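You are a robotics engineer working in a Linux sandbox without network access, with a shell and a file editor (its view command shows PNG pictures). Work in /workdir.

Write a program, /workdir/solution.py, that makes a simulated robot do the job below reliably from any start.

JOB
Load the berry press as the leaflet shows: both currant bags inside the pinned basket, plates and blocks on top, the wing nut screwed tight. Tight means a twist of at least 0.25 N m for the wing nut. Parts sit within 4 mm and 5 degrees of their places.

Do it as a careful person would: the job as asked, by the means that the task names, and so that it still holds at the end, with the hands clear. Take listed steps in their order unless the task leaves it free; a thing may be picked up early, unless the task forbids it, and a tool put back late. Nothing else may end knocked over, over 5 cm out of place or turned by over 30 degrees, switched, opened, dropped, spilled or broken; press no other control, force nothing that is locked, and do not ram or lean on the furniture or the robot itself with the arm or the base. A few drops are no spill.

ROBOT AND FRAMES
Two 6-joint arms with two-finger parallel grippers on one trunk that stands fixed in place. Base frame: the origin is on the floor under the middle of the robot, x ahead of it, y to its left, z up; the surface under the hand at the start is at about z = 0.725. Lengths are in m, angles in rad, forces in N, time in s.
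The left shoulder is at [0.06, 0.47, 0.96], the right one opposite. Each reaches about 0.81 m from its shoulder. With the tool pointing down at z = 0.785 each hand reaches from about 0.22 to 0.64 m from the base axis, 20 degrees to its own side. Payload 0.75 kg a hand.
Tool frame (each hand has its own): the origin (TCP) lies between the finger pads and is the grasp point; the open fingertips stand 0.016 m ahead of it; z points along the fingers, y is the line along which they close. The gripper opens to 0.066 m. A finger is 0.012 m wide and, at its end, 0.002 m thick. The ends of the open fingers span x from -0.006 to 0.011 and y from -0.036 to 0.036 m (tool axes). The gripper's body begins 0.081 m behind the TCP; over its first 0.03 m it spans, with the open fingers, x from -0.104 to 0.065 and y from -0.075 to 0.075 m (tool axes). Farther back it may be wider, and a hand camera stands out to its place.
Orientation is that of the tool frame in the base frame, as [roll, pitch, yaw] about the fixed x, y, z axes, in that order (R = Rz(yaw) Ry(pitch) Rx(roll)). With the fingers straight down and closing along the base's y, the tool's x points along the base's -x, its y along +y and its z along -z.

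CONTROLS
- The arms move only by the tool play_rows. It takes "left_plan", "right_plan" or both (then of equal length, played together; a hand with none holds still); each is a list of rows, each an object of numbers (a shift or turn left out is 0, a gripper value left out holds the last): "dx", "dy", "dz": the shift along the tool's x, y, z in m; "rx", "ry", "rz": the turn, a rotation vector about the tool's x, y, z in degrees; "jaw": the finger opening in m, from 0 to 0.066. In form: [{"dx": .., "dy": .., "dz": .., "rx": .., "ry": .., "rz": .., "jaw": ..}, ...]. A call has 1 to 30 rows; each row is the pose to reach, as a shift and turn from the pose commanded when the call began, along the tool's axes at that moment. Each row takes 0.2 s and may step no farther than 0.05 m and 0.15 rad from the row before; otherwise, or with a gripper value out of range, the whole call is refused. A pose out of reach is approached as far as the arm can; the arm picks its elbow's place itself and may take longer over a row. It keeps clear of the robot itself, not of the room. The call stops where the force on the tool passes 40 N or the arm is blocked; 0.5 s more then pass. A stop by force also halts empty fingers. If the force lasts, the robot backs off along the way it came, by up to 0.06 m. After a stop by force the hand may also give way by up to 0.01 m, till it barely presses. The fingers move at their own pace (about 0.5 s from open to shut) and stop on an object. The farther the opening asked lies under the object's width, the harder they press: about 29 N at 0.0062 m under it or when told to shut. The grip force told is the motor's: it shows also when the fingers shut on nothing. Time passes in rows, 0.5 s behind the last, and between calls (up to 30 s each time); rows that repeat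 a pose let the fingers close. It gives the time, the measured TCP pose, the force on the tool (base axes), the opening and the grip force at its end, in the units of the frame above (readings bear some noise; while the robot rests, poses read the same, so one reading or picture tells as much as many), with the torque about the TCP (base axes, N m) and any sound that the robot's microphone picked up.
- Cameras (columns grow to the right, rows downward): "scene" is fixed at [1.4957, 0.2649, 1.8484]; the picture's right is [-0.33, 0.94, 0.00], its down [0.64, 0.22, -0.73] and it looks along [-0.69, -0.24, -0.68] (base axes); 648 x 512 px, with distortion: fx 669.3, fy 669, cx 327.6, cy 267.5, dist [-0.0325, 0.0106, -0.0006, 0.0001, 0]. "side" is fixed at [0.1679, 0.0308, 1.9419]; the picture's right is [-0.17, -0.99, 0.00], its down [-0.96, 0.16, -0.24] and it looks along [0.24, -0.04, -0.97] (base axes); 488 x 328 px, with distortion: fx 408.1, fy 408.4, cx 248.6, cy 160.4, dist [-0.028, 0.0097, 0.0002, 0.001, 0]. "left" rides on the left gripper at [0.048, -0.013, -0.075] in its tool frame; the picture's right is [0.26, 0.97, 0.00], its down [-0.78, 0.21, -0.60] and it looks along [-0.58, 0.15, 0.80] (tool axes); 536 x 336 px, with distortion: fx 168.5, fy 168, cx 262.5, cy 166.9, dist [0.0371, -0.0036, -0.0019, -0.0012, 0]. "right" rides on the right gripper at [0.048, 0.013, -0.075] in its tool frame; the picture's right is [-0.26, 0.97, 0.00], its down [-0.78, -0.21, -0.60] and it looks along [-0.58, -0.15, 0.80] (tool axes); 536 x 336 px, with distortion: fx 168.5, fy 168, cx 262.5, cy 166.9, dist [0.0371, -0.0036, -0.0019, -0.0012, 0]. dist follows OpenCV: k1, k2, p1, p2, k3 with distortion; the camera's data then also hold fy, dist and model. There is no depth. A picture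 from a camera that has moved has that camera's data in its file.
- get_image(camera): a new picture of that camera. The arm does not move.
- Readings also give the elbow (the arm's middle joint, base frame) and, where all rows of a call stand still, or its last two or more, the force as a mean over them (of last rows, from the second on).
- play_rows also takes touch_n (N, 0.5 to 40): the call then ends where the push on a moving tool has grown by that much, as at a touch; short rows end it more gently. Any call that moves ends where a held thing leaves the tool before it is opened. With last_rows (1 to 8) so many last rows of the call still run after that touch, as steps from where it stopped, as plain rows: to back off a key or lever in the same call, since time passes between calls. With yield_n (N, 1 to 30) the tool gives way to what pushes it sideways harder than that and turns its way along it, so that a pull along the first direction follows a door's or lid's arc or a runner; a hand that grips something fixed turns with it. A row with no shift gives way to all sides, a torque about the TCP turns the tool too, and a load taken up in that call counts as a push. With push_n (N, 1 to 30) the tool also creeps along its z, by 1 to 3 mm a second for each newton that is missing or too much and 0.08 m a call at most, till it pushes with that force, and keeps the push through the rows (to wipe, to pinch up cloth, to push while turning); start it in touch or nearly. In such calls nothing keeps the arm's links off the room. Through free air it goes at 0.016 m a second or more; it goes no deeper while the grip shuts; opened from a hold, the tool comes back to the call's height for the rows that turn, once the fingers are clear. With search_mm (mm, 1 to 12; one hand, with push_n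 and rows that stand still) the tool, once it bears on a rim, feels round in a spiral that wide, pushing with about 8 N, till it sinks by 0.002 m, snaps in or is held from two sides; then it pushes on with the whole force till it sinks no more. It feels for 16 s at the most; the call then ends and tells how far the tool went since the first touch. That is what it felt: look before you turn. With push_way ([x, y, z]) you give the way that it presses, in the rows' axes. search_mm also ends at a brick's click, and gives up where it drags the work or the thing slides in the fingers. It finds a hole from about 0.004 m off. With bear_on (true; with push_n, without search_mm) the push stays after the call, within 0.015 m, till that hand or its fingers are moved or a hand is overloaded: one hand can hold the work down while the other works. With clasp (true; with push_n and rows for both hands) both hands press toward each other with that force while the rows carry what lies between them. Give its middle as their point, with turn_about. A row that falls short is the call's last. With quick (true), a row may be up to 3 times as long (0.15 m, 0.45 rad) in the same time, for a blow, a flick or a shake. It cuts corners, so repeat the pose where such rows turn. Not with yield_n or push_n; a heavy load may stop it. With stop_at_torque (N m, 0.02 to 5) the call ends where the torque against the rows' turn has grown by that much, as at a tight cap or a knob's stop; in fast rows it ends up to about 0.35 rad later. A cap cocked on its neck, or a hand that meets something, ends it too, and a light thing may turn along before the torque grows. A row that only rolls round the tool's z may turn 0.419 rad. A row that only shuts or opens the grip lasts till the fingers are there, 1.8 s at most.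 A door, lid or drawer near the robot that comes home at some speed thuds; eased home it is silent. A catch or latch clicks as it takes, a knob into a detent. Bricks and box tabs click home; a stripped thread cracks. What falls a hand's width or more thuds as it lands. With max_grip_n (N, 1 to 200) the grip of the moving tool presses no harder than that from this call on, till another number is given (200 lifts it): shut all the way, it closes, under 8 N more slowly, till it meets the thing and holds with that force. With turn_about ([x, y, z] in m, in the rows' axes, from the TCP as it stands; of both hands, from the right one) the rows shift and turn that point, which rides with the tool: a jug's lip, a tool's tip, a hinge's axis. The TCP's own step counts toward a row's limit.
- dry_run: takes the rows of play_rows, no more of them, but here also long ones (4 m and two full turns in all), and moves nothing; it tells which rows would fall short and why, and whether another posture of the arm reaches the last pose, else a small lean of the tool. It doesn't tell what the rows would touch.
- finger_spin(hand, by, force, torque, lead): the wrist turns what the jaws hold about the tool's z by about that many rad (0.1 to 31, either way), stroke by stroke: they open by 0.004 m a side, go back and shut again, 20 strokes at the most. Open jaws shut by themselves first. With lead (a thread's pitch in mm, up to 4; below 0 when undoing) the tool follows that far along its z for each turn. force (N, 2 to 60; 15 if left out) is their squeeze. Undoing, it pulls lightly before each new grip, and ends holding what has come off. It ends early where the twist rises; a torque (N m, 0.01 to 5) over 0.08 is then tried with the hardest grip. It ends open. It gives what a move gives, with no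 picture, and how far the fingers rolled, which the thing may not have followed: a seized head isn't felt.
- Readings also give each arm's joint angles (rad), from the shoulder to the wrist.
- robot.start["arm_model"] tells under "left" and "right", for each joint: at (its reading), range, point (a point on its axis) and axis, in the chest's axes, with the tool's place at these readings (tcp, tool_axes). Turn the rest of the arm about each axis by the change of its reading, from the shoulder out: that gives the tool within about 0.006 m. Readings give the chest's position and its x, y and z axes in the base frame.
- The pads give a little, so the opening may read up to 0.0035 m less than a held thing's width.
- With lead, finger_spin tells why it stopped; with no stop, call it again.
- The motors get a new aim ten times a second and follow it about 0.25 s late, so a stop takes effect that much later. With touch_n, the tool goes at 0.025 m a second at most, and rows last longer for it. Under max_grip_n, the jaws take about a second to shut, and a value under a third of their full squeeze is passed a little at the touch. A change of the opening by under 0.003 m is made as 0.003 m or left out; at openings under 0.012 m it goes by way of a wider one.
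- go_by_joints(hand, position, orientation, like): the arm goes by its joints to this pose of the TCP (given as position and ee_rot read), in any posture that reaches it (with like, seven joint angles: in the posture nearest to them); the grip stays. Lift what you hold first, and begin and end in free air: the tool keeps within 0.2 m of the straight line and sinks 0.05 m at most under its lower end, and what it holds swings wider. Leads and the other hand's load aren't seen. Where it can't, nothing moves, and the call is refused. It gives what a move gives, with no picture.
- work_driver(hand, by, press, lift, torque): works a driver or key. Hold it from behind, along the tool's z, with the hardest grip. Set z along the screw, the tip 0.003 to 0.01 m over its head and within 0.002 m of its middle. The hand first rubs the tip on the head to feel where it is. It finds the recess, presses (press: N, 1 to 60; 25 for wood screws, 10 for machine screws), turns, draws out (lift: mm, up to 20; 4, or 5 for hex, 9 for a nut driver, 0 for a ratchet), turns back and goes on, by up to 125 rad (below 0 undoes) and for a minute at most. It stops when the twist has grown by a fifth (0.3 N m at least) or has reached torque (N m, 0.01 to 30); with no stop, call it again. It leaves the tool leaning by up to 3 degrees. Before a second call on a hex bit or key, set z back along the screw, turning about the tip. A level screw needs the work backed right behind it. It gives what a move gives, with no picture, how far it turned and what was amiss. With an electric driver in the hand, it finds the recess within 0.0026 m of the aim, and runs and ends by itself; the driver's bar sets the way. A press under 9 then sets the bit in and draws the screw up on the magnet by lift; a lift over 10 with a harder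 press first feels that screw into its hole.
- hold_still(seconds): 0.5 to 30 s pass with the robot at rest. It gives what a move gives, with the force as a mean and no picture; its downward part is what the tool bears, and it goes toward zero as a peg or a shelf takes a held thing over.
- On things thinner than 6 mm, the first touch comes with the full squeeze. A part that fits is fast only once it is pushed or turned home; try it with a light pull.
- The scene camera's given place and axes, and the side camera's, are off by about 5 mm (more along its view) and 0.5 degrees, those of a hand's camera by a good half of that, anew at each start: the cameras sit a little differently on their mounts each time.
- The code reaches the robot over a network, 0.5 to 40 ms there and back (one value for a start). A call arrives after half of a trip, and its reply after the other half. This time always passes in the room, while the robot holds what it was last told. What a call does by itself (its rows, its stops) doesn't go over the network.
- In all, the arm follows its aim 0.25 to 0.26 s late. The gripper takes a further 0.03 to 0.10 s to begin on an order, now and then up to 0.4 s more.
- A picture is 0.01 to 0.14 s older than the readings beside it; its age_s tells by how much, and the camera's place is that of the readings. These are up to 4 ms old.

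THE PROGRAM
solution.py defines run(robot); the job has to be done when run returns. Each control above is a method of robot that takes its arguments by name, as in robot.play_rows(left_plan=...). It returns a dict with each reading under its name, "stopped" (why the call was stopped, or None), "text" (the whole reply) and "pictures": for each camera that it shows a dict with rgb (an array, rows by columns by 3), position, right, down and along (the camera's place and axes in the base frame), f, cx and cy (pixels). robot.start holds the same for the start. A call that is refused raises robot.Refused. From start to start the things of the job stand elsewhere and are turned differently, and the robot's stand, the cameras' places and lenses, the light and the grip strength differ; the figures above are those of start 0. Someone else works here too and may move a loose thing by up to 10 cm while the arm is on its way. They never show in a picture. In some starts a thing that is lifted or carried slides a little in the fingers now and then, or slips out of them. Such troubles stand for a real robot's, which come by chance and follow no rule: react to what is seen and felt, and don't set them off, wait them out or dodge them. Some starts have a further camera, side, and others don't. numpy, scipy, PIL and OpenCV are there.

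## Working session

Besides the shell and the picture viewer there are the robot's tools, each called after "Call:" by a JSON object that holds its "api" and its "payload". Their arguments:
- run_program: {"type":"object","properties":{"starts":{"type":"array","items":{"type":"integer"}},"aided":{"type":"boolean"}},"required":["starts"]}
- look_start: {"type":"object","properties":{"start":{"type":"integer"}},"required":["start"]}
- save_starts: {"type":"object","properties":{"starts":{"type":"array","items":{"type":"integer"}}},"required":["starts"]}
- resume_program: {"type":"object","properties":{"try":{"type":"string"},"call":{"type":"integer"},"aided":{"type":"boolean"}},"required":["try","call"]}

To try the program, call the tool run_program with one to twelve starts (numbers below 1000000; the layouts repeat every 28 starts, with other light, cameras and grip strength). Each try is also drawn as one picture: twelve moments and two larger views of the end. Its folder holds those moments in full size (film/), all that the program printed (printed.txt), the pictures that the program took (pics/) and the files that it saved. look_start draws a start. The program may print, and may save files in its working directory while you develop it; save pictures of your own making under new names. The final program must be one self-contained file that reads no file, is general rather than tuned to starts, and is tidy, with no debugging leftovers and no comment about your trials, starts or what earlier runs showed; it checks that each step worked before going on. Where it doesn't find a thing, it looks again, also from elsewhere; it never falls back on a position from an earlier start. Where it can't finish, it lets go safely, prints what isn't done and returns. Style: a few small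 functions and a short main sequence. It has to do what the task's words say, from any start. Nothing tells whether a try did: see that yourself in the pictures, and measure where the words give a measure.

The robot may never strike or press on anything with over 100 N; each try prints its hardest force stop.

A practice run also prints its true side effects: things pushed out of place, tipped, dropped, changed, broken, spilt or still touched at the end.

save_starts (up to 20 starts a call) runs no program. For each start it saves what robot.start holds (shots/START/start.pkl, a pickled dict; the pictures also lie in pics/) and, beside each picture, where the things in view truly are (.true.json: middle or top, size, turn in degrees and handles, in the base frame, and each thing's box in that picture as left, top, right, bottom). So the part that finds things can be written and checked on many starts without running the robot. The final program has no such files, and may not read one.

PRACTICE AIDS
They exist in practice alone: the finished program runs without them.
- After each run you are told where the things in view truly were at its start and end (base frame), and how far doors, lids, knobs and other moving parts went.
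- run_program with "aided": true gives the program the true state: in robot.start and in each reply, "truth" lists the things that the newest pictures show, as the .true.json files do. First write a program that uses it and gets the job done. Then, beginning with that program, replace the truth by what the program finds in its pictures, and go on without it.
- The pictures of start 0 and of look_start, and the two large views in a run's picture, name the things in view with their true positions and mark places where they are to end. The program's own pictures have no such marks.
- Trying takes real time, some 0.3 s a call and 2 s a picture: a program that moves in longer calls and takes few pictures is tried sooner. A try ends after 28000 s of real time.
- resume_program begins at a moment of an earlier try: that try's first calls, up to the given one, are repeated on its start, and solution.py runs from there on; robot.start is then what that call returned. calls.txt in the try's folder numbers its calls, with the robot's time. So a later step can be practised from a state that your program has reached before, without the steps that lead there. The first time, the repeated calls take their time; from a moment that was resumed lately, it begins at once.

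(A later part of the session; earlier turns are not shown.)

```bash
cd /workdir; cat src/f_plan.py src/g_grasp.py
```

```text
# ---------------------------------------------------------------- ways through the room

# Boxes round the hand in the tool frame: hand camera, rail, camera bracket, wrist.
HAND = Mesh.cover(MM * np.concatenate([box(28, 71, -30, 30, -92, -55), box(-41, 41, -79, 79, -116, -65),
                                       box(-119, -30, -27, 27, -142, -85), box(-45, 45, -41, 41, -240, -110)]), .012)
FINGER_SKIN = Mesh.cover(FINGERS[1].quads, .005)


def hand_points(opening):
    finger = FINGER_SKIN + [0, opening / 2, 0]
    return np.concatenate([HAND, finger, finger * [1, -1, 1]])


class Terrain:
    """The height of what stands on and round the table, seen from above."""

    CELL, CORNER = .0015, np.array([0, -.75])

    def __init__(self, world, without=()):
        self.heights, self.widened = np.full((700, 1000), TABLE - .003, "f4"), {}
        self.heights[:int(.18 / self.CELL)] = .835  # The robot's platform.
        self.heights[:, int(1.42 / self.CELL):] = 2  # The wall on the left.
        for thing in world.known():
            if thing not in without:
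                points = apply(thing.T, thing.mesh.skin)
                np.maximum.at(self.heights, self.cells(points), points[:, 2].astype("f4"))

    def cells(self, points):
        index = ((points[..., :2] - self.CORNER) / self.CELL).astype(int)
        return index[..., 0].clip(0, 699), index[..., 1].clip(0, 999)

    def room(self, points, margin):
        """How far sets of points stay above everything within a margin round them."""
        if margin not in self.widened:
            disk = cv2.getStructuringElement(cv2.MORPH_ELLIPSE, (2 * round(margin / self.CELL) + 1,) * 2)
            self.widened[margin] = cv2.dilate(self.heights, disk)
        return (points[..., 2] - self.widened[margin][self.cells(points)]).min(-1)


def route(world, arm, goal):
    """Tool poses that lead to the goal over all things. A load is kept low, so that it cannot fall far."""
    start, terrain = arm.true, Terrain(world, [arm.load])
    points = [hand_points(arm.jaw), hand_points(arm.width)] + ([apply(arm.in_hand, arm.load.mesh.cloud)] if arm.load else [])
    a, b = arm.readings(np.array([start, goal]))
    across = np.array([arm.reached(q) for q in np.linspace(a, b, 2 + int(pacing(arm, [start, goal])[-1] * 1.5))])
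    apart = cdist(across[:, :2, 3], across[:, :2, 3]) + cdist(*[pacing(arm, across)[:, None]] * 2) * .008
    if arm.load:
        across[:, 2, 3] = np.minimum(across[:, 2, 3], start[2, 3])
    for _ in range(3):
        room = np.minimum(terrain.room(apply(across, np.concatenate(points)), .025) - .028,
                          terrain.room(arm.forearm(across), .04))
        need = np.minimum(-room, TABLE + .36 - across[:, 2, 3])
        across[:, 2, 3] += (need - (8 if arm.load else 1.5) * apart ** 2).max(1).clip(0)
        across = np.array([arm.reached(q) for q in arm.readings(across)])
    rows = pacing(arm, across)
    path = [arm.reached(q) for q in interp1d(rows / rows[-1], arm.readings(across), axis=0)(eased(rows[-1]))]
    return straight(start, across[0]) + path + straight(across[-1], goal)


def pacing(arm, poses):
    """How many rows at full pace it takes to get from the first of some tool poses to each one."""
    poses = np.array(poses)
    turns, shifts = np.diff(arm.readings(poses), axis=0), np.diff(poses[:, :3, 3], axis=0)
    return np.r_[0, np.cumsum(np.maximum(abs(turns).max(1) / .11, norm(shifts, axis=1) / .035) + .001)]


def travel(world, arm, goal):
    for other in world.arms:
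        if other is not arm and norm((other.true - home(other))[:3, 3]) > .05:
            other.follow(route(world, other, home(other)))
    arm.follow(route(world, arm, goal))


def home(arm):
    return shift(.28, .44 * arm.side, TABLE + .3) @ DOWN


def strain(arm, tools):
    """A cost for the arm's posture at tool poses; infinite out of reach."""
    margin = arm.margin(tools)
    return np.where(margin > .03, (1 - margin / .3).clip(0) ** 2, np.inf)


def view_of(world, point, distance, arms=None, yaw=0.0):
    """Takes the best placed arm to where its camera looks down on a point, turned by about yaw, and looks."""
    angles = DEG * np.array(list(product(range(-90, 91, 30), range(-40, 21, 10), range(-30, 31, 15))))
    tools = np.tile(np.eye(4), (len(angles), 1, 1))
    tools[:, :3, :3] = Rotation.from_euler("ZYX", angles + [yaw, 0, 0]).as_matrix()
    tools = pose(point) @ tools @ DOWN @ shift(x=-.01, z=-distance)
    costs = (angles ** 2 * [.3, 3, 3]).sum(1) + (.03 - Terrain(world).room(apply(tools, hand_points(OPEN)), .025)).clip(0) * 1e3
    arms = arms or world.arms
    costs = np.array([costs + strain(arm, tools) for arm in arms])
    which, k = np.unravel_index(costs.argmin(), costs.shape)
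    if costs[which, k] > 10:
        return view_of(world, point, distance + .04, arms, yaw) if distance < .35 else None
    arms[which].jaw = OPEN
    travel(world, arms[which], tools[k])
    return arms[which]


# ---------------------------------------------------------------- places on the press

FLOOR, THREAD = TABLE + 33.6 * MM, TABLE + 168.4 * MM
# The parts in the leaflet's order, with their sides of the press. Side 1 is the spout's.
SIDES = dict(bag=(0, 1), black=(0,), green=(1,), pin=(0, 1), plate=(0, 1), block=(0, 1), nut=(0,))
TURNS = dict(pin=range(0, 360, 20), block=(0, 180), nut=range(0, 360, 20))
BAG_PLAY = np.array([1.5 * MM, 1.5 * MM, 1.5 * DEG])  # How far a bag may be off before its half has to follow it.
Seat = namedtuple("Seat", "kind side degrees")


def seats(kind, sides):
    return [Seat(kind, side, degrees) for side in sides for degrees in TURNS.get(kind, (0,))]


def place(world, kind, side):
    """Where a part belongs."""
    x, z = dict(pin=(77, 91.3), plate=(0, 106), block=(21, 133.6), nut=(0, 168.4)).get(kind, (0, 33.6))
    press = world.press.T
    return flat(*press[:2, 3], heading(press) + side * np.pi) @ shift(x * MM, 0, z * MM)


def seat_pose(world, seat, height=0):
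    """Where to bring a part, while it is that high (mm): as near to its place as the parts that are in allow."""
    kind, side, degrees = seat
    T, sign = place(world, kind, side), 1 - 2 * side

    def point(name, x=0, y=0, z=0):
        return apply(world.placed[name].T, MM * np.array([[x, y, z]]))[0]

    if kind == "bag":
        T = T @ shift(y=.7 * MM)  # Room for a finger between the bags.
    elif kind in ("black", "green") and height > 20:
        x, y, _ = apply(inv(T), point(("bag", side), z=66)[None])[0]
        off = np.array([x, y, heading(inv(T) @ world.placed["bag", side].T)])
        T = T @ flat(*off - off.clip(-BAG_PLAY, BAG_PLAY), 0)
    elif kind == "pin":
        T[:2, 3] = (point(("black", 0), 77 * sign, z=84) + 2 * point(("green", 1), -77 * sign, z=98))[:2] / 3
    elif kind == "plate":
        T[:2, 3] = (T[:2, 3] + point((("black", 0), ("green", 1))[side], z=90)[:2]) / 2
    elif kind == "block":
        a, b = point(("plate", 0), 21 * sign, 29, 27.6), point(("plate", 1), -21 * sign, 29, 27.6)
        x, _, z = apply(inv(T), (a + b)[None] / 2)[0]
        T = flat(*(T @ shift(x / 2))[:2, 3], np.arctan2(b[0] - a[0], a[1] - b[1]), T[2, 3] + z)
    return T @ turn(z=degrees * DEG)


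def misfit(world, kind, side):
    """How far a part is from its place, with 1 for as much as may pass."""
    thing, goal = world.placed[kind, side], place(world, kind, side)
    marks = thing.mesh.middle[None] if kind in ("pin", "nut") else thing.mesh.crown
    miss = min((apply(thing.T, marks) - apply(goal @ turn(z=angle), marks) for angle in (0, np.pi)), key=norm) / MM
    return max(norm(miss.mean(0)) / (3.5 + 1.5 * (kind == "pin")), norm(miss, axis=1).max() / (5.5 + (kind == "bag")))


# ---------------------------------------------------------------- grasps

# tool is a pose in the thing's frame. Rough grasps serve only to shift a thing on the table.
Grasp = namedtuple("Grasp", "tool width cost rough")
Option = namedtuple("Option", "cost arm grasp where spare")
Move = namedtuple("Move", "cost thing arm grasp spare where seat")
NO_MOVE, RELAY_COST = Move(np.inf, *[None] * 6), 1.5


def grasps(width, contacts, leans=range(-45, 46, 5), skews=(0,), rough=False):
    """Contacts are x, y, z (mm), the turn of the closing line from the thing's y (degrees), and a cost."""
    return [Grasp(pose(np.array(point) * MM) @ turn(z=(yaw + flip) * DEG) @ DOWN @ turn(y=lean * DEG)
                  @ turn(x=skew * DEG) @ pose(-PAD), width * MM, cost + (skew / 12) ** 2, rough or skew != 0)
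            for *point, yaw, cost in contacts for flip in (0, 180) for lean in leans for skew in skews]


def on_arc(radius, height, angles, cost):
    return [(-radius * np.sin(a * DEG), radius * np.cos(a * DEG), height, a, (a / cost) ** 2) for a in angles]


SKEWED = dict(leans=range(-40, 41, 20), skews=(-24, -16, -8, 8, 16, 24))
HALF_GRASPS = grasps(8, on_arc(61, 86, np.arange(-3, 4) * 15.2, 35))
GRASPS = dict(
    bag=grasps(43, [(x, 31 - x * x / 220, 58, -x / 4, (x / 20) ** 2) for x in range(-24, 25, 6)])
    + grasps(43, [(0, 31, 52, 0, 0)], **SKEWED),
    black=HALF_GRASPS,
    green=HALF_GRASPS,
    plate=grasps(14, [(x, 29, 22, 0, (x / 30) ** 2) for x in range(-30, 31, 6)])
    + grasps(18, [(0, 29, 32.5, 90, 1)], rough=True) + grasps(14, [(0, 29, 25, 0, 0)], **SKEWED),
    block=grasps(22, [(0, y, 17, 90, (y / 30) ** 2) for y in range(-30, 31, 6)])
    + grasps(22, [(0, 0, 17, 90, 0)], **SKEWED),
    nut=grasps(31, [(0, 0, 25, a, (a / 60) ** 2) for a in (-30, -15, 0, 15, 30)])
    + grasps(31, [(0, 0, 27, 0, 0)], **SKEWED),
    pin=grasps(16, [(0, 0, 52, 90, 0)], [0, -15, -30, -45, -49, -53, -57, -61, -65])
    + grasps(16, [(0, 0, 51, 90, 0)], [*range(-130, -49, 10), *range(50, 131, 10)], range(-18, 19, 6), True)
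    + grasps(6, [(0, 0, z, 90, 1) for z in (22, 32)], [*range(-120, -59, 15), *range(60, 121, 15)], rough=True))
# A long part should not stick out of the camera's picture.
GRASPS["block"] = [g._replace(cost=g.cost + (max(inv(g.tool)[0, 3] - .012, 0) / .012) ** 2) for g in GRASPS["block"]]
SPARE, TIGHT_SPARE = 16 * MM, 5 * MM


def present_grasp(arm):
    return Grasp(inv(arm.in_hand), arm.width, 0, False)


def posture_cost(arm, tools):
    return strain(arm, tools) + .5 * (np.arccos(-tools[..., 2, 2].clip(-1, 1)) / (40 * DEG)) ** 2


def crowding(terrain, arm, tools, opening):
    """A cost for how near the arm comes to things on its way down to tool poses."""
    points = apply(tools, hand_points(opening))
    return np.select([terrain.room(arm.forearm(tools), .035) < 0]
                     + [terrain.room(points, margin * MM) < least * MM for margin, least in ((1.5, 0), (3, 1), (4.5, 2), (7.5, 3))],
                     [np.inf, np.inf, 1.5, .6, .2], 0)


def distrust(thing, tools):
    """A cost for grasps that are like those which went wrong with this thing."""
    return sum(np.exp(-((tools - tool) ** 2 * [4, 4, 4, 4000]).sum((1, 2))) for tool in thing.mishaps)


def options(world, thing, poses, taking, usable=None, arms=None):
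    """The ways to take a thing from these poses, or to seat it at them; the cheapest first."""
    terrain, found = Terrain(world, [thing]), []
    usable = [g for g in usable or GRASPS[thing.kind] if taking or not g.rough]
    for width, group in groupby(usable, attrgetter("width")):
        group = list(group)
        holds = np.array([g.tool for g in group])
        for T, arm, spare in product(poses, arms or world.arms, (SPARE, SPARE / 2) if taking else (TIGHT_SPARE,)):
            tools = T @ holds
            costs = posture_cost(arm, tools) + strain(arm, shift(z=.04) @ tools) + .8 * (spare == SPARE / 2)
            costs += distrust(thing, holds) / 2
            within = np.flatnonzero(costs < np.inf)
            costs[within] += crowding(terrain, arm, tools[within], width + spare)
            found += [Option(cost + g.cost / 2, arm, g, T, spare) for cost, g in zip(costs, group) if cost < np.inf]
    return sorted(found, key=attrgetter("cost"))


def free_spots(world, thing, keep_out):
    """Poses of rest on the table with room all round."""
    others = np.concatenate([keep_out] + [apply(t.T, t.mesh.cloud)[:, :2] for t in world.known() if t is not thing])
    tree, rest, grid = cKDTree(others), resting(thing.kind), table_grid(.03)[..., :2].reshape(-1, 2)
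    poses = np.array([flat(*spot, yaw * DEG) @ rest for spot in grid[tree.query(grid)[0] > .03] for yaw in range(0, 360, 20)])
    points = apply(poses, thing.mesh.cloud[::len(thing.mesh.cloud) // 80])[..., :2]
    low, high = world.extent
    inside = ((points > low) & (points < high)).all((1, 2))
    return poses[inside][tree.query(points[inside], distance_upper_bound=.02)[0].min(1) > .02]


def stopover(world, thing, picks, places=(), keep_out=np.empty((0, 2))):
    """The best move to a free spot of the table from which one of the places can be served."""
    legs = [varied(ends, resting(thing.kind)) for ends in ((picks, places) if places else (picks,))]
    spots, terrain = free_spots(world, thing, keep_out), Terrain(world, [thing])
    if not all(legs) or not len(spots):
        return NO_MOVE
    costs = [np.array([o.cost + posture_cost(o.arm, spots @ o.grasp.tool) for o in ends]) for ends in legs]
    ways = 3 * norm(spots[:, :2, 3] - thing.T[:2, 3], axis=1)

    def best(ends, costs, spot):
        likely = [ends[k]._replace(cost=costs[k]) for k in np.argsort(costs)[:4]]
        return min((o._replace(cost=o.cost + crowding(terrain, o.arm, spot @ o.grasp.tool, o.grasp.width + SPARE))
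                    for o in likely), key=attrgetter("cost"))

    move, least = NO_MOVE, ways + sum(c.min(0) for c in costs)
    for k in np.argsort(least)[:300]:
        if least[k] < move.cost:
            first, *_ = ends = [best(ends, c[:, k], spots[k]) for ends, c in zip(legs, costs)]
            cost = ways[k] + sum(o.cost for o in ends)
            if cost < move.cost:
                move = Move(cost, thing, first.arm, first.grasp, first.spare, spots[k], None)
    return move


def varied(found, rest):
    """Of each arm the best options, unlike in their slant, that keep the hand over the table for a thing at rest."""
    clear = [o for o in found if apply(rest @ o.grasp.tool, HAND)[:, 2].min() > 0]
    best = {(o.arm, *np.round(o.grasp.tool[:3, 1:3] * 5).ravel()): o for o in clear[::-1]}.values()
    ranked = sorted(best, key=attrgetter("cost"))
    return [o for arm in {o.arm for o in ranked} for o in [o for o in ranked if o.arm is arm][:30]]


def plan(world, thing, seats):
    """The best next move of a thing toward one of the seats."""
    poses = [seat_pose(world, seat) for seat in seats]
    picks, places = options(world, thing, [thing.T], True), options(world, thing, poses, False)
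    if not picks or not places:
        return NO_MOVE
    taking, seat_of = {(o.arm, id(o.grasp)): o for o in picks[::-1]}, dict(zip(map(id, poses), seats))
    moves = [NO_MOVE] + [Move(pick.cost + o.cost, thing, o.arm, o.grasp, pick.spare, o.where, seat_of[id(o.where)])
                         for o in places if (pick := taking.get((o.arm, id(o.grasp))))]
    if min(move.cost for move in moves) > picks[0].cost + places[0].cost + RELAY_COST:
        move = stopover(world, thing, picks, places)
        moves.append(move._replace(cost=move.cost + RELAY_COST))
    return min(moves, key=attrgetter("cost"))
```

```bash
cd /workdir; cat src/h_move.py src/i_job.py src/k_run.py
```

```text
# ---------------------------------------------------------------- finding and carrying

SURVEY = ((.47, .03), (.27, .06), (.27, .38), (.42, .36), (.56, .38), (.7, .4), (.64, .14))
# The way into a seat, in mm: heights over the seat and distances kept from the spindle. The points in the air
# tell how well to hit them; at those inside the part may catch; trim is how well it should stand in the end.
Way = namedtuple("Way", "over inside trim")
HALF_IN = ((62, 0), (40, 0), (16, 2), (-3, 2), (-2, -1))
WAYS_IN = dict(bag=Way(((90, 14, 6), (28, 3, 3), (13, 1, 1.5)), ((-2, 0),), 2),
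               black=Way(((108, 3, 5), (82, 0, 1.5)), HALF_IN, np.inf),
               green=Way(((110, 5, 4), (82, 0, 1.5)), HALF_IN, np.inf),
               pin=Way(((62, 0, 3), (46, 0, 1.2)), ((33, 0), (18, 0), (-3, 0)), np.inf),
               plate=Way(((62, 12, 5), (43, 2, 3), (33, 0, 1.2)), ((21, 0), (9, 0), (-4, 0)), 1.2),
               block=Way(((38, 10, 5), (21, 1, 3), (11, 0, 1.2)), ((-3, 0),), 1),
               nut=Way(((28, 0, 3), (12, 0, 1)), ((-3, 0),), np.inf))
ONTO_TABLE = Way(((30, 0, 9), (10, 0, 6)), ((-2, 0),), np.inf)


def look_at(world, point, distance, arms=None, anew=(), yaw=0.0):
    arm = view_of(world, np.array(point), distance, arms, yaw)
    return arm and world.look(arm, anew)


def survey(world):
    for arm in world.arms:
        arm.jump(home(arm))
    for arm, (x, y) in product(world.arms, SURVEY):
        look_at(world, (x, y * arm.side, TABLE), .3, [arm])
    search(world, *COUNTS)
    points = np.concatenate([apply(t.T, t.mesh.cloud)[:, :2] for t in world.known() if t.loose])
    world.extent = points.min(0), points.max(0)
    return True


def search(world, *urgent):
    """Looks for missing things where they are suspected, and for the urgent kinds all over the table."""
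    spots, seen = [(x + more, y + more, TABLE) for more in (0, .06) for y in (.1, .3, .5, -.1, -.3, -.5)
                   for x in (.25, .37, .49, .61, .73)], []
    while wanted := {t.kind for t in world.missing() if t.loose}:
        hints = [hint for hint in world.hints if hint.kind in wanted and not world.taken(hint.spot)
                 and all(norm(hint.spot - spot) > .03 for spot in seen)]
        if hints and len(seen) < 15:
            seen.append(max(hints, key=attrgetter("weight")).spot)
            look_at(world, seen[-1], .2)
        elif spots and wanted & set(urgent):
            look_at(world, spots.pop(0), .25, yaw=.6 * (-1) ** len(spots))
        else:
            break
    world.hints = [hint for hint in world.hints if hint.kind in wanted and hint.weight == LAST_SEEN]


def at_hand(world, kind):
    """The things of a kind that are not in their places yet. If none is known, it is searched for."""
    for urgent in ((), (kind,)):
        search(world, *urgent)
        if found := [t for t in world.known(kind) if t not in world.placed.values()]:
            return found
    raise Failure(f"the {kind} is not to be found")


def inspect(world, thing):
    """Looks at a thing from near by, and makes sure of its pose."""
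    look_at(world, thing.middle, .11 + thing.mesh.radius, anew=[thing])
    if thing.T is None:
        raise Trouble(f"the {thing.kind} is not where it was")


def take(world, move):
    arm, thing, grasp = move.arm, move.thing, move.grasp
    arm.jaw = min(grasp.width + move.spare, OPEN)
    start = thing.T
    thing.mishaps.append(grasp.tool)  # Until the move has come to a good end.
    travel(world, arm, shift(z=.05) @ start @ grasp.tool)
    for height in (.018, -.0015):
        world.look(arm)
        if thing.T is None or norm(gap(thing.T, start)[:3]) > .012 or thing.loose and (thing.fit or 0) < .55 * GOOD_FIT[thing.kind]:
            raise Trouble(f"the {thing.kind} is not where it was")
        arm.line(shift(z=height) @ thing.T @ grasp.tool, free=height > 0)
    if norm(gap(arm.true, thing.T @ grasp.tool)[:3]) > .006:
        raise Trouble(f"the fingers did not get round the {thing.kind}")
    arm.grip(0)
    if not -.007 < arm.width - grasp.width < .005 + .007 * grasp.rough:
        raise Trouble(f"the {thing.kind} is not well between the fingers")
    arm.load, arm.in_hand, arm.imprint = thing, inv(arm.true) @ thing.T, None
    world.unseat(thing)


def gauge_pin(world, arm, goal):
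    """A pin may swing between the fingers, which shows only at its tip. Looks at that before three backgrounds."""
    degrees, scores = np.arange(-40, 41), 0
    swings = np.array([pose(PAD) @ turn(y=angle * DEG) @ pose(-PAD) for angle in degrees])
    for height in (120, 95, 70):
        travel(world, arm, shift(z=height * MM) @ goal(height) @ inv(arm.in_hand))
        view = world.look(arm)
        scores += tip_scores(view, arm.true @ swings @ arm.in_hand) / 3
    if scores.max() > scores[abs(degrees) < 4].max() + .15:
        arm.in_hand = swings[scores.argmax()] @ arm.in_hand
        arm.load.T = arm.true @ arm.in_hand
        if not options(world, arm.load, [goal(0)], False, [present_grasp(arm)], [arm]):
            raise Trouble("the pin has swung between the fingers")


def lower(world, arm, goal, way):
    """Leads the load down to its goal, watching it, and wiggles it where it catches. Tells whether it got down."""
    mesh = arm.load.mesh

    def tool(height, out):
        T = shift(z=height * MM) @ goal(height)
        if out:
            away = (apply(T, mesh.middle[None])[0] - world.press.T[:3, 3])[:2]
            T = shift(*away / norm(away) * out * MM) @ T
        return T @ inv(arm.in_hand)

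    def miss(*point):
        return (apply(arm.true @ arm.in_hand, mesh.foot) - apply(tool(*point) @ arm.in_hand, mesh.foot)) / MM

    def steer(height, out, tolerance):
        for attempt in range(5):
            if norm(miss(height, out) * [1, 1, .3 * (height > 0)], axis=1).max() < tolerance * (1 + attempt / 4):
                break
            arm.line(tool(height, out), .012, free=height > 0)
            world.look(arm)

    def above():
        return miss(0, 0)[:, 2].mean()

    if norm(miss(0, 0)[:, :2], axis=1).max() > 20:
        travel(world, arm, tool(*way.over[0][:2]))
        world.look(arm)
    for point in [point for point in way.over[:-1] if point[0] < above() + 15] + [way.over[-1]]:
        steer(*point)
    for height, out in way.inside:
        for reach in (0, 1.5, 2.5, 3.5):
            if reach > 2:
                arm.imprint = None
                steer(above() + 5, out, 1.5)
            arm.follow(straight(arm.true, tool(height, out), .01) + wiggle(tool(height, out), reach), free=False)
            world.look(arm)
            if miss(max(height, 0), out)[:, 2].max() < 4 + (height > 0) + reach / 2:
                break
        else:
            return above() < 6
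    steer(-1, 0, way.trim)
    return True


def let_go(world, arm):
    """Opens the fingers as far as there is room, and draws the hand up."""
    thing, terrain = arm.load, Terrain(world, [arm.load])
    arm.load = None
    openings = [o for o in arm.width + MM * np.array([22, 17, 13, 10]) if terrain.room(apply(arm.true, hand_points(o)), .006) > .003]
    arm.grip(max(openings + [arm.width + .006, .014]))
    if thing:
        world.loosen(thing, thing.T, spread(1.5, 2))
    arm.line(shift(z=.05) @ arm.true, free=False)


def carry(world, move):
    """Takes a thing and sets it down, in its seat or on the table."""
    arm, thing, seat = move.arm, move.thing, move.seat
    take(world, move)
    arm.line(shift(z=.03) @ arm.true)
    world.look(arm)
    goal, way = (partial(seat_pose, world, seat), WAYS_IN[thing.kind]) if seat else (lambda _: move.where, ONTO_TABLE)
    if seat and thing.kind == "pin":
        gauge_pin(world, arm, goal)
    if not lower(world, arm, goal, way):
        raise Trouble(f"the {thing.kind} does not go down into its place")
    if seat:
        world.placed[seat.kind, seat.side] = thing
        world.press.loose = thing.loose = False
    thing.mishaps.pop()
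    let_go(world, arm)
    world.look(arm)


def recover(world):
    """After trouble: sets a load that is still held down on the table, and clears the hands."""
    for arm in world.arms:
        thing = arm.load
        if thing and arm.width < EMPTY:
            world.lose(thing, np.r_[arm.true[:2, 3], TABLE])
            arm.load = None
        elif thing:
            spot = stopover(world, thing, [Option(0, arm, present_grasp(arm), None, TIGHT_SPARE)]).where
            if spot is not None:
                lower(world, arm, lambda _: spot, ONTO_TABLE)
        if arm.true[2, 3] < TABLE + .25:
            let_go(world, arm)
        arm.load = None


# ---------------------------------------------------------------- the job

SNUG, TIGHT = .2, .5  # Readings in N m, with an allowance for the friction in the wrist.
LONGEST_LEAD = .04  # How far the command may run ahead of the soft arm when it pulls.


def look_over(world):
    """Looks at the parts on the press from two sides. Gives, for each one in sight, how well it fits at best."""
    arm, fits = min(world.arms, key=lambda arm: norm((arm.true - world.press.T)[:2, 3])), {}
    for thing in world.placed.values():
        world.loosen(thing, thing.T, spread(1, 1), thing.T @ pose(thing.mesh.middle))
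    for yaw in (-.8, .8):
        look_at(world, world.press.T[:3, 3] + [0, 0, .12], .13, [arm], yaw=yaw)
        fits.update({t: max(t.fit, fits.get(t, 0)) for t in world.placed.values() if t.fit is not None})
    return fits


def correction(world):
    """Checks the parts that went in last. Gives the move to seat one anew that sits badly, if it can be taken."""
    fits, latest = look_over(world), max((kind for kind, _ in world.placed), key=list(SIDES).index)
    for side in SIDES[latest]:
        thing = world.placed.get((latest, side))
        if thing in fits and fits[thing] < .05:
            world.lose(thing, thing.middle)
            raise Trouble(f"the {latest} is not in its place")
        if thing and thing.corrections < 2 and misfit(world, latest, side) > 1:
            move = plan(world, thing, seats(latest, [side]))
            if move.thing:
                print(f"The {latest} sits badly and is taken again.")
                thing.corrections += 1
                return move


def next_move(world):
    """The move that brings the next part into its place, or to where it can be taken there. None if all are in."""
    for kind in SIDES:
        if free := seats(kind, [side for side in SIDES[kind] if (kind, side) not in world.placed]):
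            thing = min(at_hand(world, kind), key=lambda t: plan(world, t, free).cost)
            inspect(world, thing)
            move = plan(world, thing, free)
            if move.thing is None:
                raise Trouble(f"no way to bring the {kind} to its place")
            return move


def install(world):
    """One step of loading the press. Tells whether all parts are in."""
    if not world.placed and not fetch_press(world):
        return False
    move = world.placed and correction(world) or next_move(world)
    if move:
        carry(world, move)
    return not move


def fork(arm, nut, yaw, height=0.0):
    """The tool's pose with the open fingers astride the nut's hub, leaning as far as the arm's reach demands."""
    x, y, _ = nut.T[:3, 3] - arm.shoulder
    lean = max(1 - .55 / norm((x, y)), 0) / arm.hand
    return pose(nut.T[:3, 3] + [0, 0, .02 + height]) @ turn(lean * y, -lean * x) @ turn(z=yaw) @ DOWN @ pose(-PAD)


def twist(arm, nut, yaw, end):
    """Turns the fork from one heading to another, and in small steps once the nut resists. Tells whether it is tight."""
    try:
        arm.follow([fork(arm, nut, a) for a in np.arange(yaw, end, -5 * DEG)], False, stop_at_torque=SNUG)
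    except Trouble:
        end += (heading(arm.true @ DOWN) - end + .2) % (2 * np.pi) - .2
    for k, yaw in enumerate(np.arange(end, end - 40 * DEG, -2 * DEG)):
        arm.follow([fork(arm, nut, yaw)], False)
        torque = arm.reply[arm.name + "_ft_torque"][2]
        if torque > TIGHT or torque < SNUG and k > 1 or arm.margin(arm.true) < .05:
            break
    return torque > TIGHT


def screw(world):
    """Turns the nut on by half a turn: the open fingers push its wings round. Tells whether it is tight."""
    nut = world.placed["nut", 0]
    arm = min(world.arms, key=lambda arm: norm((nut.T[:3, 3] - arm.shoulder)[:2]))
    spin, yaw = min(((arm.joints(fork(arm, nut, yaw))[5] + 2.7) % (2 * np.pi) - 2.7, yaw)
                    for yaw in heading(nut.T) + np.array([0, np.pi]))
    arm.jaw = .05
    travel(world, arm, fork(arm, nut, yaw, .033))
    world.look(arm)
    arm.line(fork(arm, nut, yaw), free=False)
    if arm.true[2, 3] > fork(arm, nut, yaw)[2, 3] + .008:
        nut.T = nut.T @ turn(z=90 * DEG)
        raise Trouble("the fingers did not get down between the nut's wings")
    world.tight = twist(arm, nut, yaw, yaw + spin - 2.4)
    yaw = heading(arm.true @ DOWN)
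    nut.T = flat(*nut.T[:2, 3], yaw + 59 * DEG, nut.T[2, 3] - .8 * MM)
    world.loosen(nut, nut.T, spread((0, 0, 1), (0, 0, 3)))
    arm.follow(straight(arm.true, fork(arm, nut, yaw + .5)) + straight(fork(arm, nut, yaw + .5), fork(arm, nut, yaw + .5, .033)), False)
    world.look(arm)
    return world.tight


def persist(world, step, limit):
    """Repeats a step until it tells that it is through, clearing the hands after each trouble."""
    troubles = 0
    for _ in range(limit):
        try:
            if troubles:
                recover(world)
            if step(world):
                return
            troubles = 0
        except (Trouble, world.robot.Refused) as trouble:
            troubles += 1
            if troubles > 7:
                raise Failure(trouble)
            print("Trying again:", trouble)
    raise Failure(f"the step '{step.__name__}' does not come to an end")


def in_the_way(world, spot):
    """The things that the press would meet on its way to a spot, and points that cover this way."""
    press = world.press
    outline = apply(press.T, press.mesh.cloud[::25])[:, :2]
    swept = np.concatenate([outline + (spot - press.T[:2, 3]) * t for t in np.linspace(.2, 1, 6)])
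    tree = cKDTree(swept)
    return [t for t in world.known() if t is not press
            and tree.query(apply(t.T, t.mesh.cloud[::5])[:, :2], distance_upper_bound=.02)[0].min() < .014], swept


def best_spot(world):
    """Where the press should stand for both arms to work on it, weighed against the effort of getting it there."""
    here = world.press.T[:2, 3]

    def cost(spot):
        far = np.array([norm(spot - arm.shoulder[:2]) for arm in world.arms])
        effort = 0
        if spot is not here:
            blockers = in_the_way(world, spot)[0]
            effort = .7 + 4 * norm(spot - here) + sum(1 if t.kind in GRASPS else np.inf for t in blockers)
        return (((far - .58).clip(0) / .045) ** 2).sum() + (max(far.min() - .575, 0) / .02) ** 2 + effort

    nearest = max(world.extent[0][0] + .065, .37)
    return min([here] + [np.array([nearest + x, y]) for x in np.arange(0, .12, .02) for y in np.arange(-.1, .09, .02)], key=cost)


def drag(world, spot):
    """Pinches the tray's rim and pulls the press along the table."""
    press = world.press
    way = inv(press.T)[:2, :2] @ (spot - press.T[:2, 3])
    angle = np.arctan2(-way[0], way[1]) / DEG
    rim = [(x, y, z, a, ((a - angle) / 8) ** 2) for x, y, z, a, _ in on_arc(98, 43, angle + np.arange(-15, 16, 5), 1)]
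    picks = options(world, press, [press.T], True, grasps(4, rim, range(-40, 41, 10), (-16, -8, 0, 8, 16)))
    ahead = shift(*spot - press.T[:2, 3]) @ press.T
    pick = min(picks, key=lambda o: o.cost + posture_cost(o.arm, ahead @ o.grasp.tool), default=None)
    if pick is None:
        raise Trouble("the press is out of reach")
    arm = pick.arm
    take(world, Move(0, press, arm, pick.grasp, pick.spare, None, None))
    goal, arm.load, lead = arm.true, None, 0
    for _ in range(25):
        start, rest = arm.true, spot - world.press.T[:2, 3]
        if norm(rest) < .012 or arm.width < .0005 or arm.margin(start) < 0:
            break
        goal[:2, 3] = start[:2, 3] + rest / norm(rest) * (min(norm(rest), .02) + lead)
        arm.line(goal, .01, free=False)
        gained = (arm.true - start)[:2, 3]
        if lead == LONGEST_LEAD and norm(gained) < .003:
            break
        lead, press.T = min(norm((goal - arm.true)[:2, 3]), LONGEST_LEAD), shift(*gained) @ press.T
        world.loosen(press, press.T, spread((4, 4, 0), (0, 0, 5)))
        world.look(arm)
    arm.jump(arm.read)
    press.mishaps.pop()
    let_go(world, arm)


def hemmed_in(world, spot):
    """The parts that could not be taken any more once the basket stands at a spot."""
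    later, yaw = copy(world), heading(world.press.T)
    later.things = press, black, green = [copy(t) for t in world.things if t.kind in ("press", "black", "green")]
    press.T, black.T, green.T = flat(*spot, yaw), flat(*spot, yaw, FLOOR), flat(*spot, yaw + np.pi, FLOOR)
    return [t for t in world.known("pin", "plate", "block", "nut")
            if norm(t.middle[:2] - spot) < .2 and not options(later, t, [t.T], True)]


def put_aside(world, thing, keep_out):
    inspect(world, thing)
    move = stopover(world, thing, options(world, thing, [thing.T], True), keep_out=keep_out)
    if move.thing is None:
        raise Trouble(f"no room to put the {thing.kind} aside")
    carry(world, move)


def orient(world):
    """Looks round the press till the spout shows, since the tray looks much the same from six sides."""
    for yaw, (x, y), arm in product((0, 1.2), ((-.1, 0), (0, -.1), (0, .1), (.1, 0)), world.arms):
        view = look_at(world, world.press.middle + [x, y, 0], .22, [arm], yaw=yaw)
        angle = view and world.spout_heading(arm, view)
        if angle is not None:
            world.put(world.press, flat(*world.press.T[:2, 3], angle), ON_TABLE)
            return world.update(arm, view)
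    raise Trouble("the spout is not to be seen")


def fetch_press(world):
    """One step toward having the press where both arms reach it. Tells whether it is there."""
    press, = at_hand(world, "press")
    inspect(world, press)
    spot = best_spot(world)
    there = norm(spot - press.T[:2, 3]) < .02
    blockers, swept = in_the_way(world, spot)
    blockers = ([] if there else blockers) + hemmed_in(world, spot)
    if blockers:
        put_aside(world, blockers[0], np.r_[swept, spot + 1.3 * (swept[-len(swept) // 6:] - spot)])
    elif there:
        orient(world)
    else:
        drag(world, spot)
    return there and not blockers


def verify(world):
    look_over(world)
    for kind, side in world.placed:
        if kind != "nut" and misfit(world, kind, side) > 1.5:
            print(f"Not sure that the {kind} sits well.")
    if world.placed["nut", 0].T[2, 3] > THREAD - 7 * MM:
        print("Not done: the nut is tight, but not down on the blocks.")
    return True


def withdraw(world):
    recover(world)
    for arm in world.arms:
        travel(world, arm, home(arm))
    return True


def run(robot):
    world = World(robot, [Arm(robot, name) for name in ("left", "right")])
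    try:
        persist(world, survey, 3)
        persist(world, install, 50)
        persist(world, screw, 24)
        persist(world, verify, 3)
    except Failure as failure:
        left = [kind for kind in SIDES for side in SIDES[kind] if (kind, side) not in world.placed]
        print(f"Not done: {failure}. Still to go in: {', '.join(left) or 'nothing'}. Nut tight: {world.tight}.")
    with suppress(Failure):
        persist(world, withdraw, 3)
```

```bash
cd /workdir; cat dev/t_route.py dev/rep.py mk.sh; ls runs | tail -30; diff /tmp/src_026/f_plan.py src/f_plan.py; diff /tmp/src_026/h_move.py src/h_move.py; diff /tmp/src_026/e_arm.py src/e_arm.py
```

```text
from rep import *
import sys
run,n=sys.argv[1],int(sys.argv[2]); m=int(sys.argv[3])
W,arm,anew,TT=load(run,n); W.look(arm)
print('start',arm.true[:3,3].round(3),(arm.joints(arm.read)).round(2))
W2,a2,_,_=load(run,m)
g=a2.true
path=route(W,arm,g)
for T in path:
    q=arm.readings(T); print(T[:3,3].round(3),T[:3,2].round(2),q.round(2),'wrist',(T[:3,3]-.2*T[:3,2]).round(3))
from lib import *
exec(open('/workdir/src/z_dbg.py').read().split('def freeze')[0].split('_look=World.look')[0].replace("def print(*a)","def _p(*a)"))
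exec('def freeze'+open('/workdir/src/z_dbg.py').read().split('def freeze')[1].split('def traced')[0])
class Fake: pass
START=pickle.load(open('/workdir/shots/0/start.pkl','rb'))
def load(run,n):
    """World just before look n; returns W, arm, anew, truth"""
    d=pickle.load(open(f'/workdir/runs/{run}/dbg/{n:03d}.pkl','rb'))
    rb=Fake(); rb.start=START; A=[Arm(rb,h) for h in('left','right')]; W=World(rb,A); thaw(W,d['state'])
    arm=[a for a in A if a.name==d['arm']][0]
    rb.get_image=lambda camera:dict(pictures={camera:d['pic']})
    D.truth=d['truth']
    return W,arm,[W.things[i] for i in d['anew']],true_things(d['truth'] or [])
def trace_identify(W,TT):
    ident=W.identify
    def identify(*a):
        f=ident(*a)
        if f.T is not None:
            m=apply(f.T,SHAPES[f.kind].middle[None])[0]; d=min([(norm((apply(P,SHAPES[k].middle[None])[0]-m)[:2]),k) for k,P,_ in TT] or [(0,'')])
            print('   id',f.kind,m[:2].round(3),round(f.score,2),round(f.gain),f.whole,'near',d[1],round(d[0]*1000))
        return f
    W.identify=identify
def crop(view,bodies,centre,radius,z=4):
    part=view.window(centre,radius); return overlay(part,bodies,z)
def chain(run,n0,n1,each):
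    """replays looks n0..n1 with the present code; load is set as in the recorded states"""
    W,arm,anew,TT=load(run,n0)
    for n in range(n0,n1+1):
        W2,a2,anew,TT=load(run,n); arm=[a for a in W.arms if a.name==a2.name][0]
        arm.read,arm.width,arm.robot=a2.read,a2.width,a2.robot
        if a2.load and not arm.load:
            arm.load=W.things[W2.things.index(a2.load)]; each('grip',W,arm,a2,TT)
        if not a2.load and arm.load: W.loosen(arm.load,arm.load.T,spread(1.5,2)); arm.load=None
        v=W.look(arm,[W.things[W2.things.index(t)] for t in anew]); each(n,W,arm,v,TT)
def truth_of(t,TT):
    c=[(T,tt) for k,T,tt in TT if k==t.kind]
    return min(c,key=lambda T:norm((T[0]-t.T)[:3,3])) if c else (None,None)
#!/bin/bash
# mk.sh [state.pkl] [extra.py]: development build
cd /workdir; cat src/[a-k]_*.py src/y_truth.py src/z_dbg.py > solution.py
[ -n "$1" ] && echo "RESUME='/workdir/$1'" >> solution.py
[ -n "$2" ] && cat $2 >> solution.py
python -m py_compile solution.py
023_start139
023_start140
023_start141
023_start142
023_start143
024_start144
024_start145
024_start146
024_start147
024_start148
024_start149
024_start150
024_start151
024_start152
024_start153
024_start154
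024_start155
025_start148
026_start144
026_start148
026_start156
026_start157
026_start158
026_start159
026_start162
026_start163
026_start164
026_start165
026_start166
026_start167
43c43
<     """Tool poses that lead to the goal: straight up, across no higher than need be, and straight down."""
---
>     """Tool poses that lead to the goal over all things. A load is kept low, so that it cannot fall far."""
47,48c47,50
<     shares = np.r_[0, eased(max(np.abs(b - a).max() / .11, norm((goal - start)[:3, 3]) / .035))]
<     across, k = np.array([arm.reached(a + (b - a) * t) for t in shares]), np.arange(len(shares))
---
>     across = np.array([arm.reached(q) for q in np.linspace(a, b, 2 + int(pacing(arm, [start, goal])[-1] * 1.5))])
>     apart = cdist(across[:, :2, 3], across[:, :2, 3]) + cdist(*[pacing(arm, across)[:, None]] * 2) * .008
>     if arm.load:
>         across[:, 2, 3] = np.minimum(across[:, 2, 3], start[2, 3])
53c55
<         across[:, 2, 3] += (need - .002 * (k - k[:, None]) ** 2).max(1).clip(0)
---
>         across[:, 2, 3] += (need - (8 if arm.load else 1.5) * apart ** 2).max(1).clip(0)
55c57,66
<     return straight(start, across[0]) + list(across[1:]) + straight(across[-1], goal)
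---
>     rows = pacing(arm, across)
>     path = [arm.reached(q) for q in interp1d(rows / rows[-1], arm.readings(across), axis=0)(eased(rows[-1]))]
>     return straight(start, across[0]) + path + straight(across[-1], goal)
> 
> 
> def pacing(arm, poses):
>     """How many rows at full pace it takes to get from the first of some tool poses to each one."""
>     poses = np.array(poses)
>     turns, shifts = np.diff(arm.readings(poses), axis=0), np.diff(poses[:, :3, 3], axis=0)
>     return np.r_[0, np.cumsum(np.maximum(abs(turns).max(1) / .11, norm(shifts, axis=1) / .035) + .001)]
125,127c125,131
<     travel(world, arm, tool(*way.over[0][:2]))
<     world.look(arm)
<     for point in way.over:
---
>     def above():
>         return miss(0, 0)[:, 2].mean()
> 
>     if norm(miss(0, 0)[:, :2], axis=1).max() > 20:
>         travel(world, arm, tool(*way.over[0][:2]))
>         world.look(arm)
>     for point in [point for point in way.over[:-1] if point[0] < above() + 15] + [way.over[-1]]:
130c134,137
<         for reach in (0, 1.5, 2.5, 3.5)[:3 + (height > 0)]:
---
>         for reach in (0, 1.5, 2.5, 3.5):
>             if reach > 2:
>                 arm.imprint = None
>                 steer(above() + 5, out, 1.5)
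133c140
<             if miss(max(height, 0), out)[:, 2].max() < 4 + (height > 0):
---
>             if miss(max(height, 0), out)[:, 2].max() < 4 + (height > 0) + reach / 2:
136c143
<             return miss(0, 0)[:, 2].mean() < 6
---
>             return above() < 6
175c182
<         if thing and arm.width < .002:
---
>         if thing and arm.width < EMPTY:
144a145,146
>             if self.load and self.width < EMPTY:
>                 self.give_up("the fingers are empty")
```

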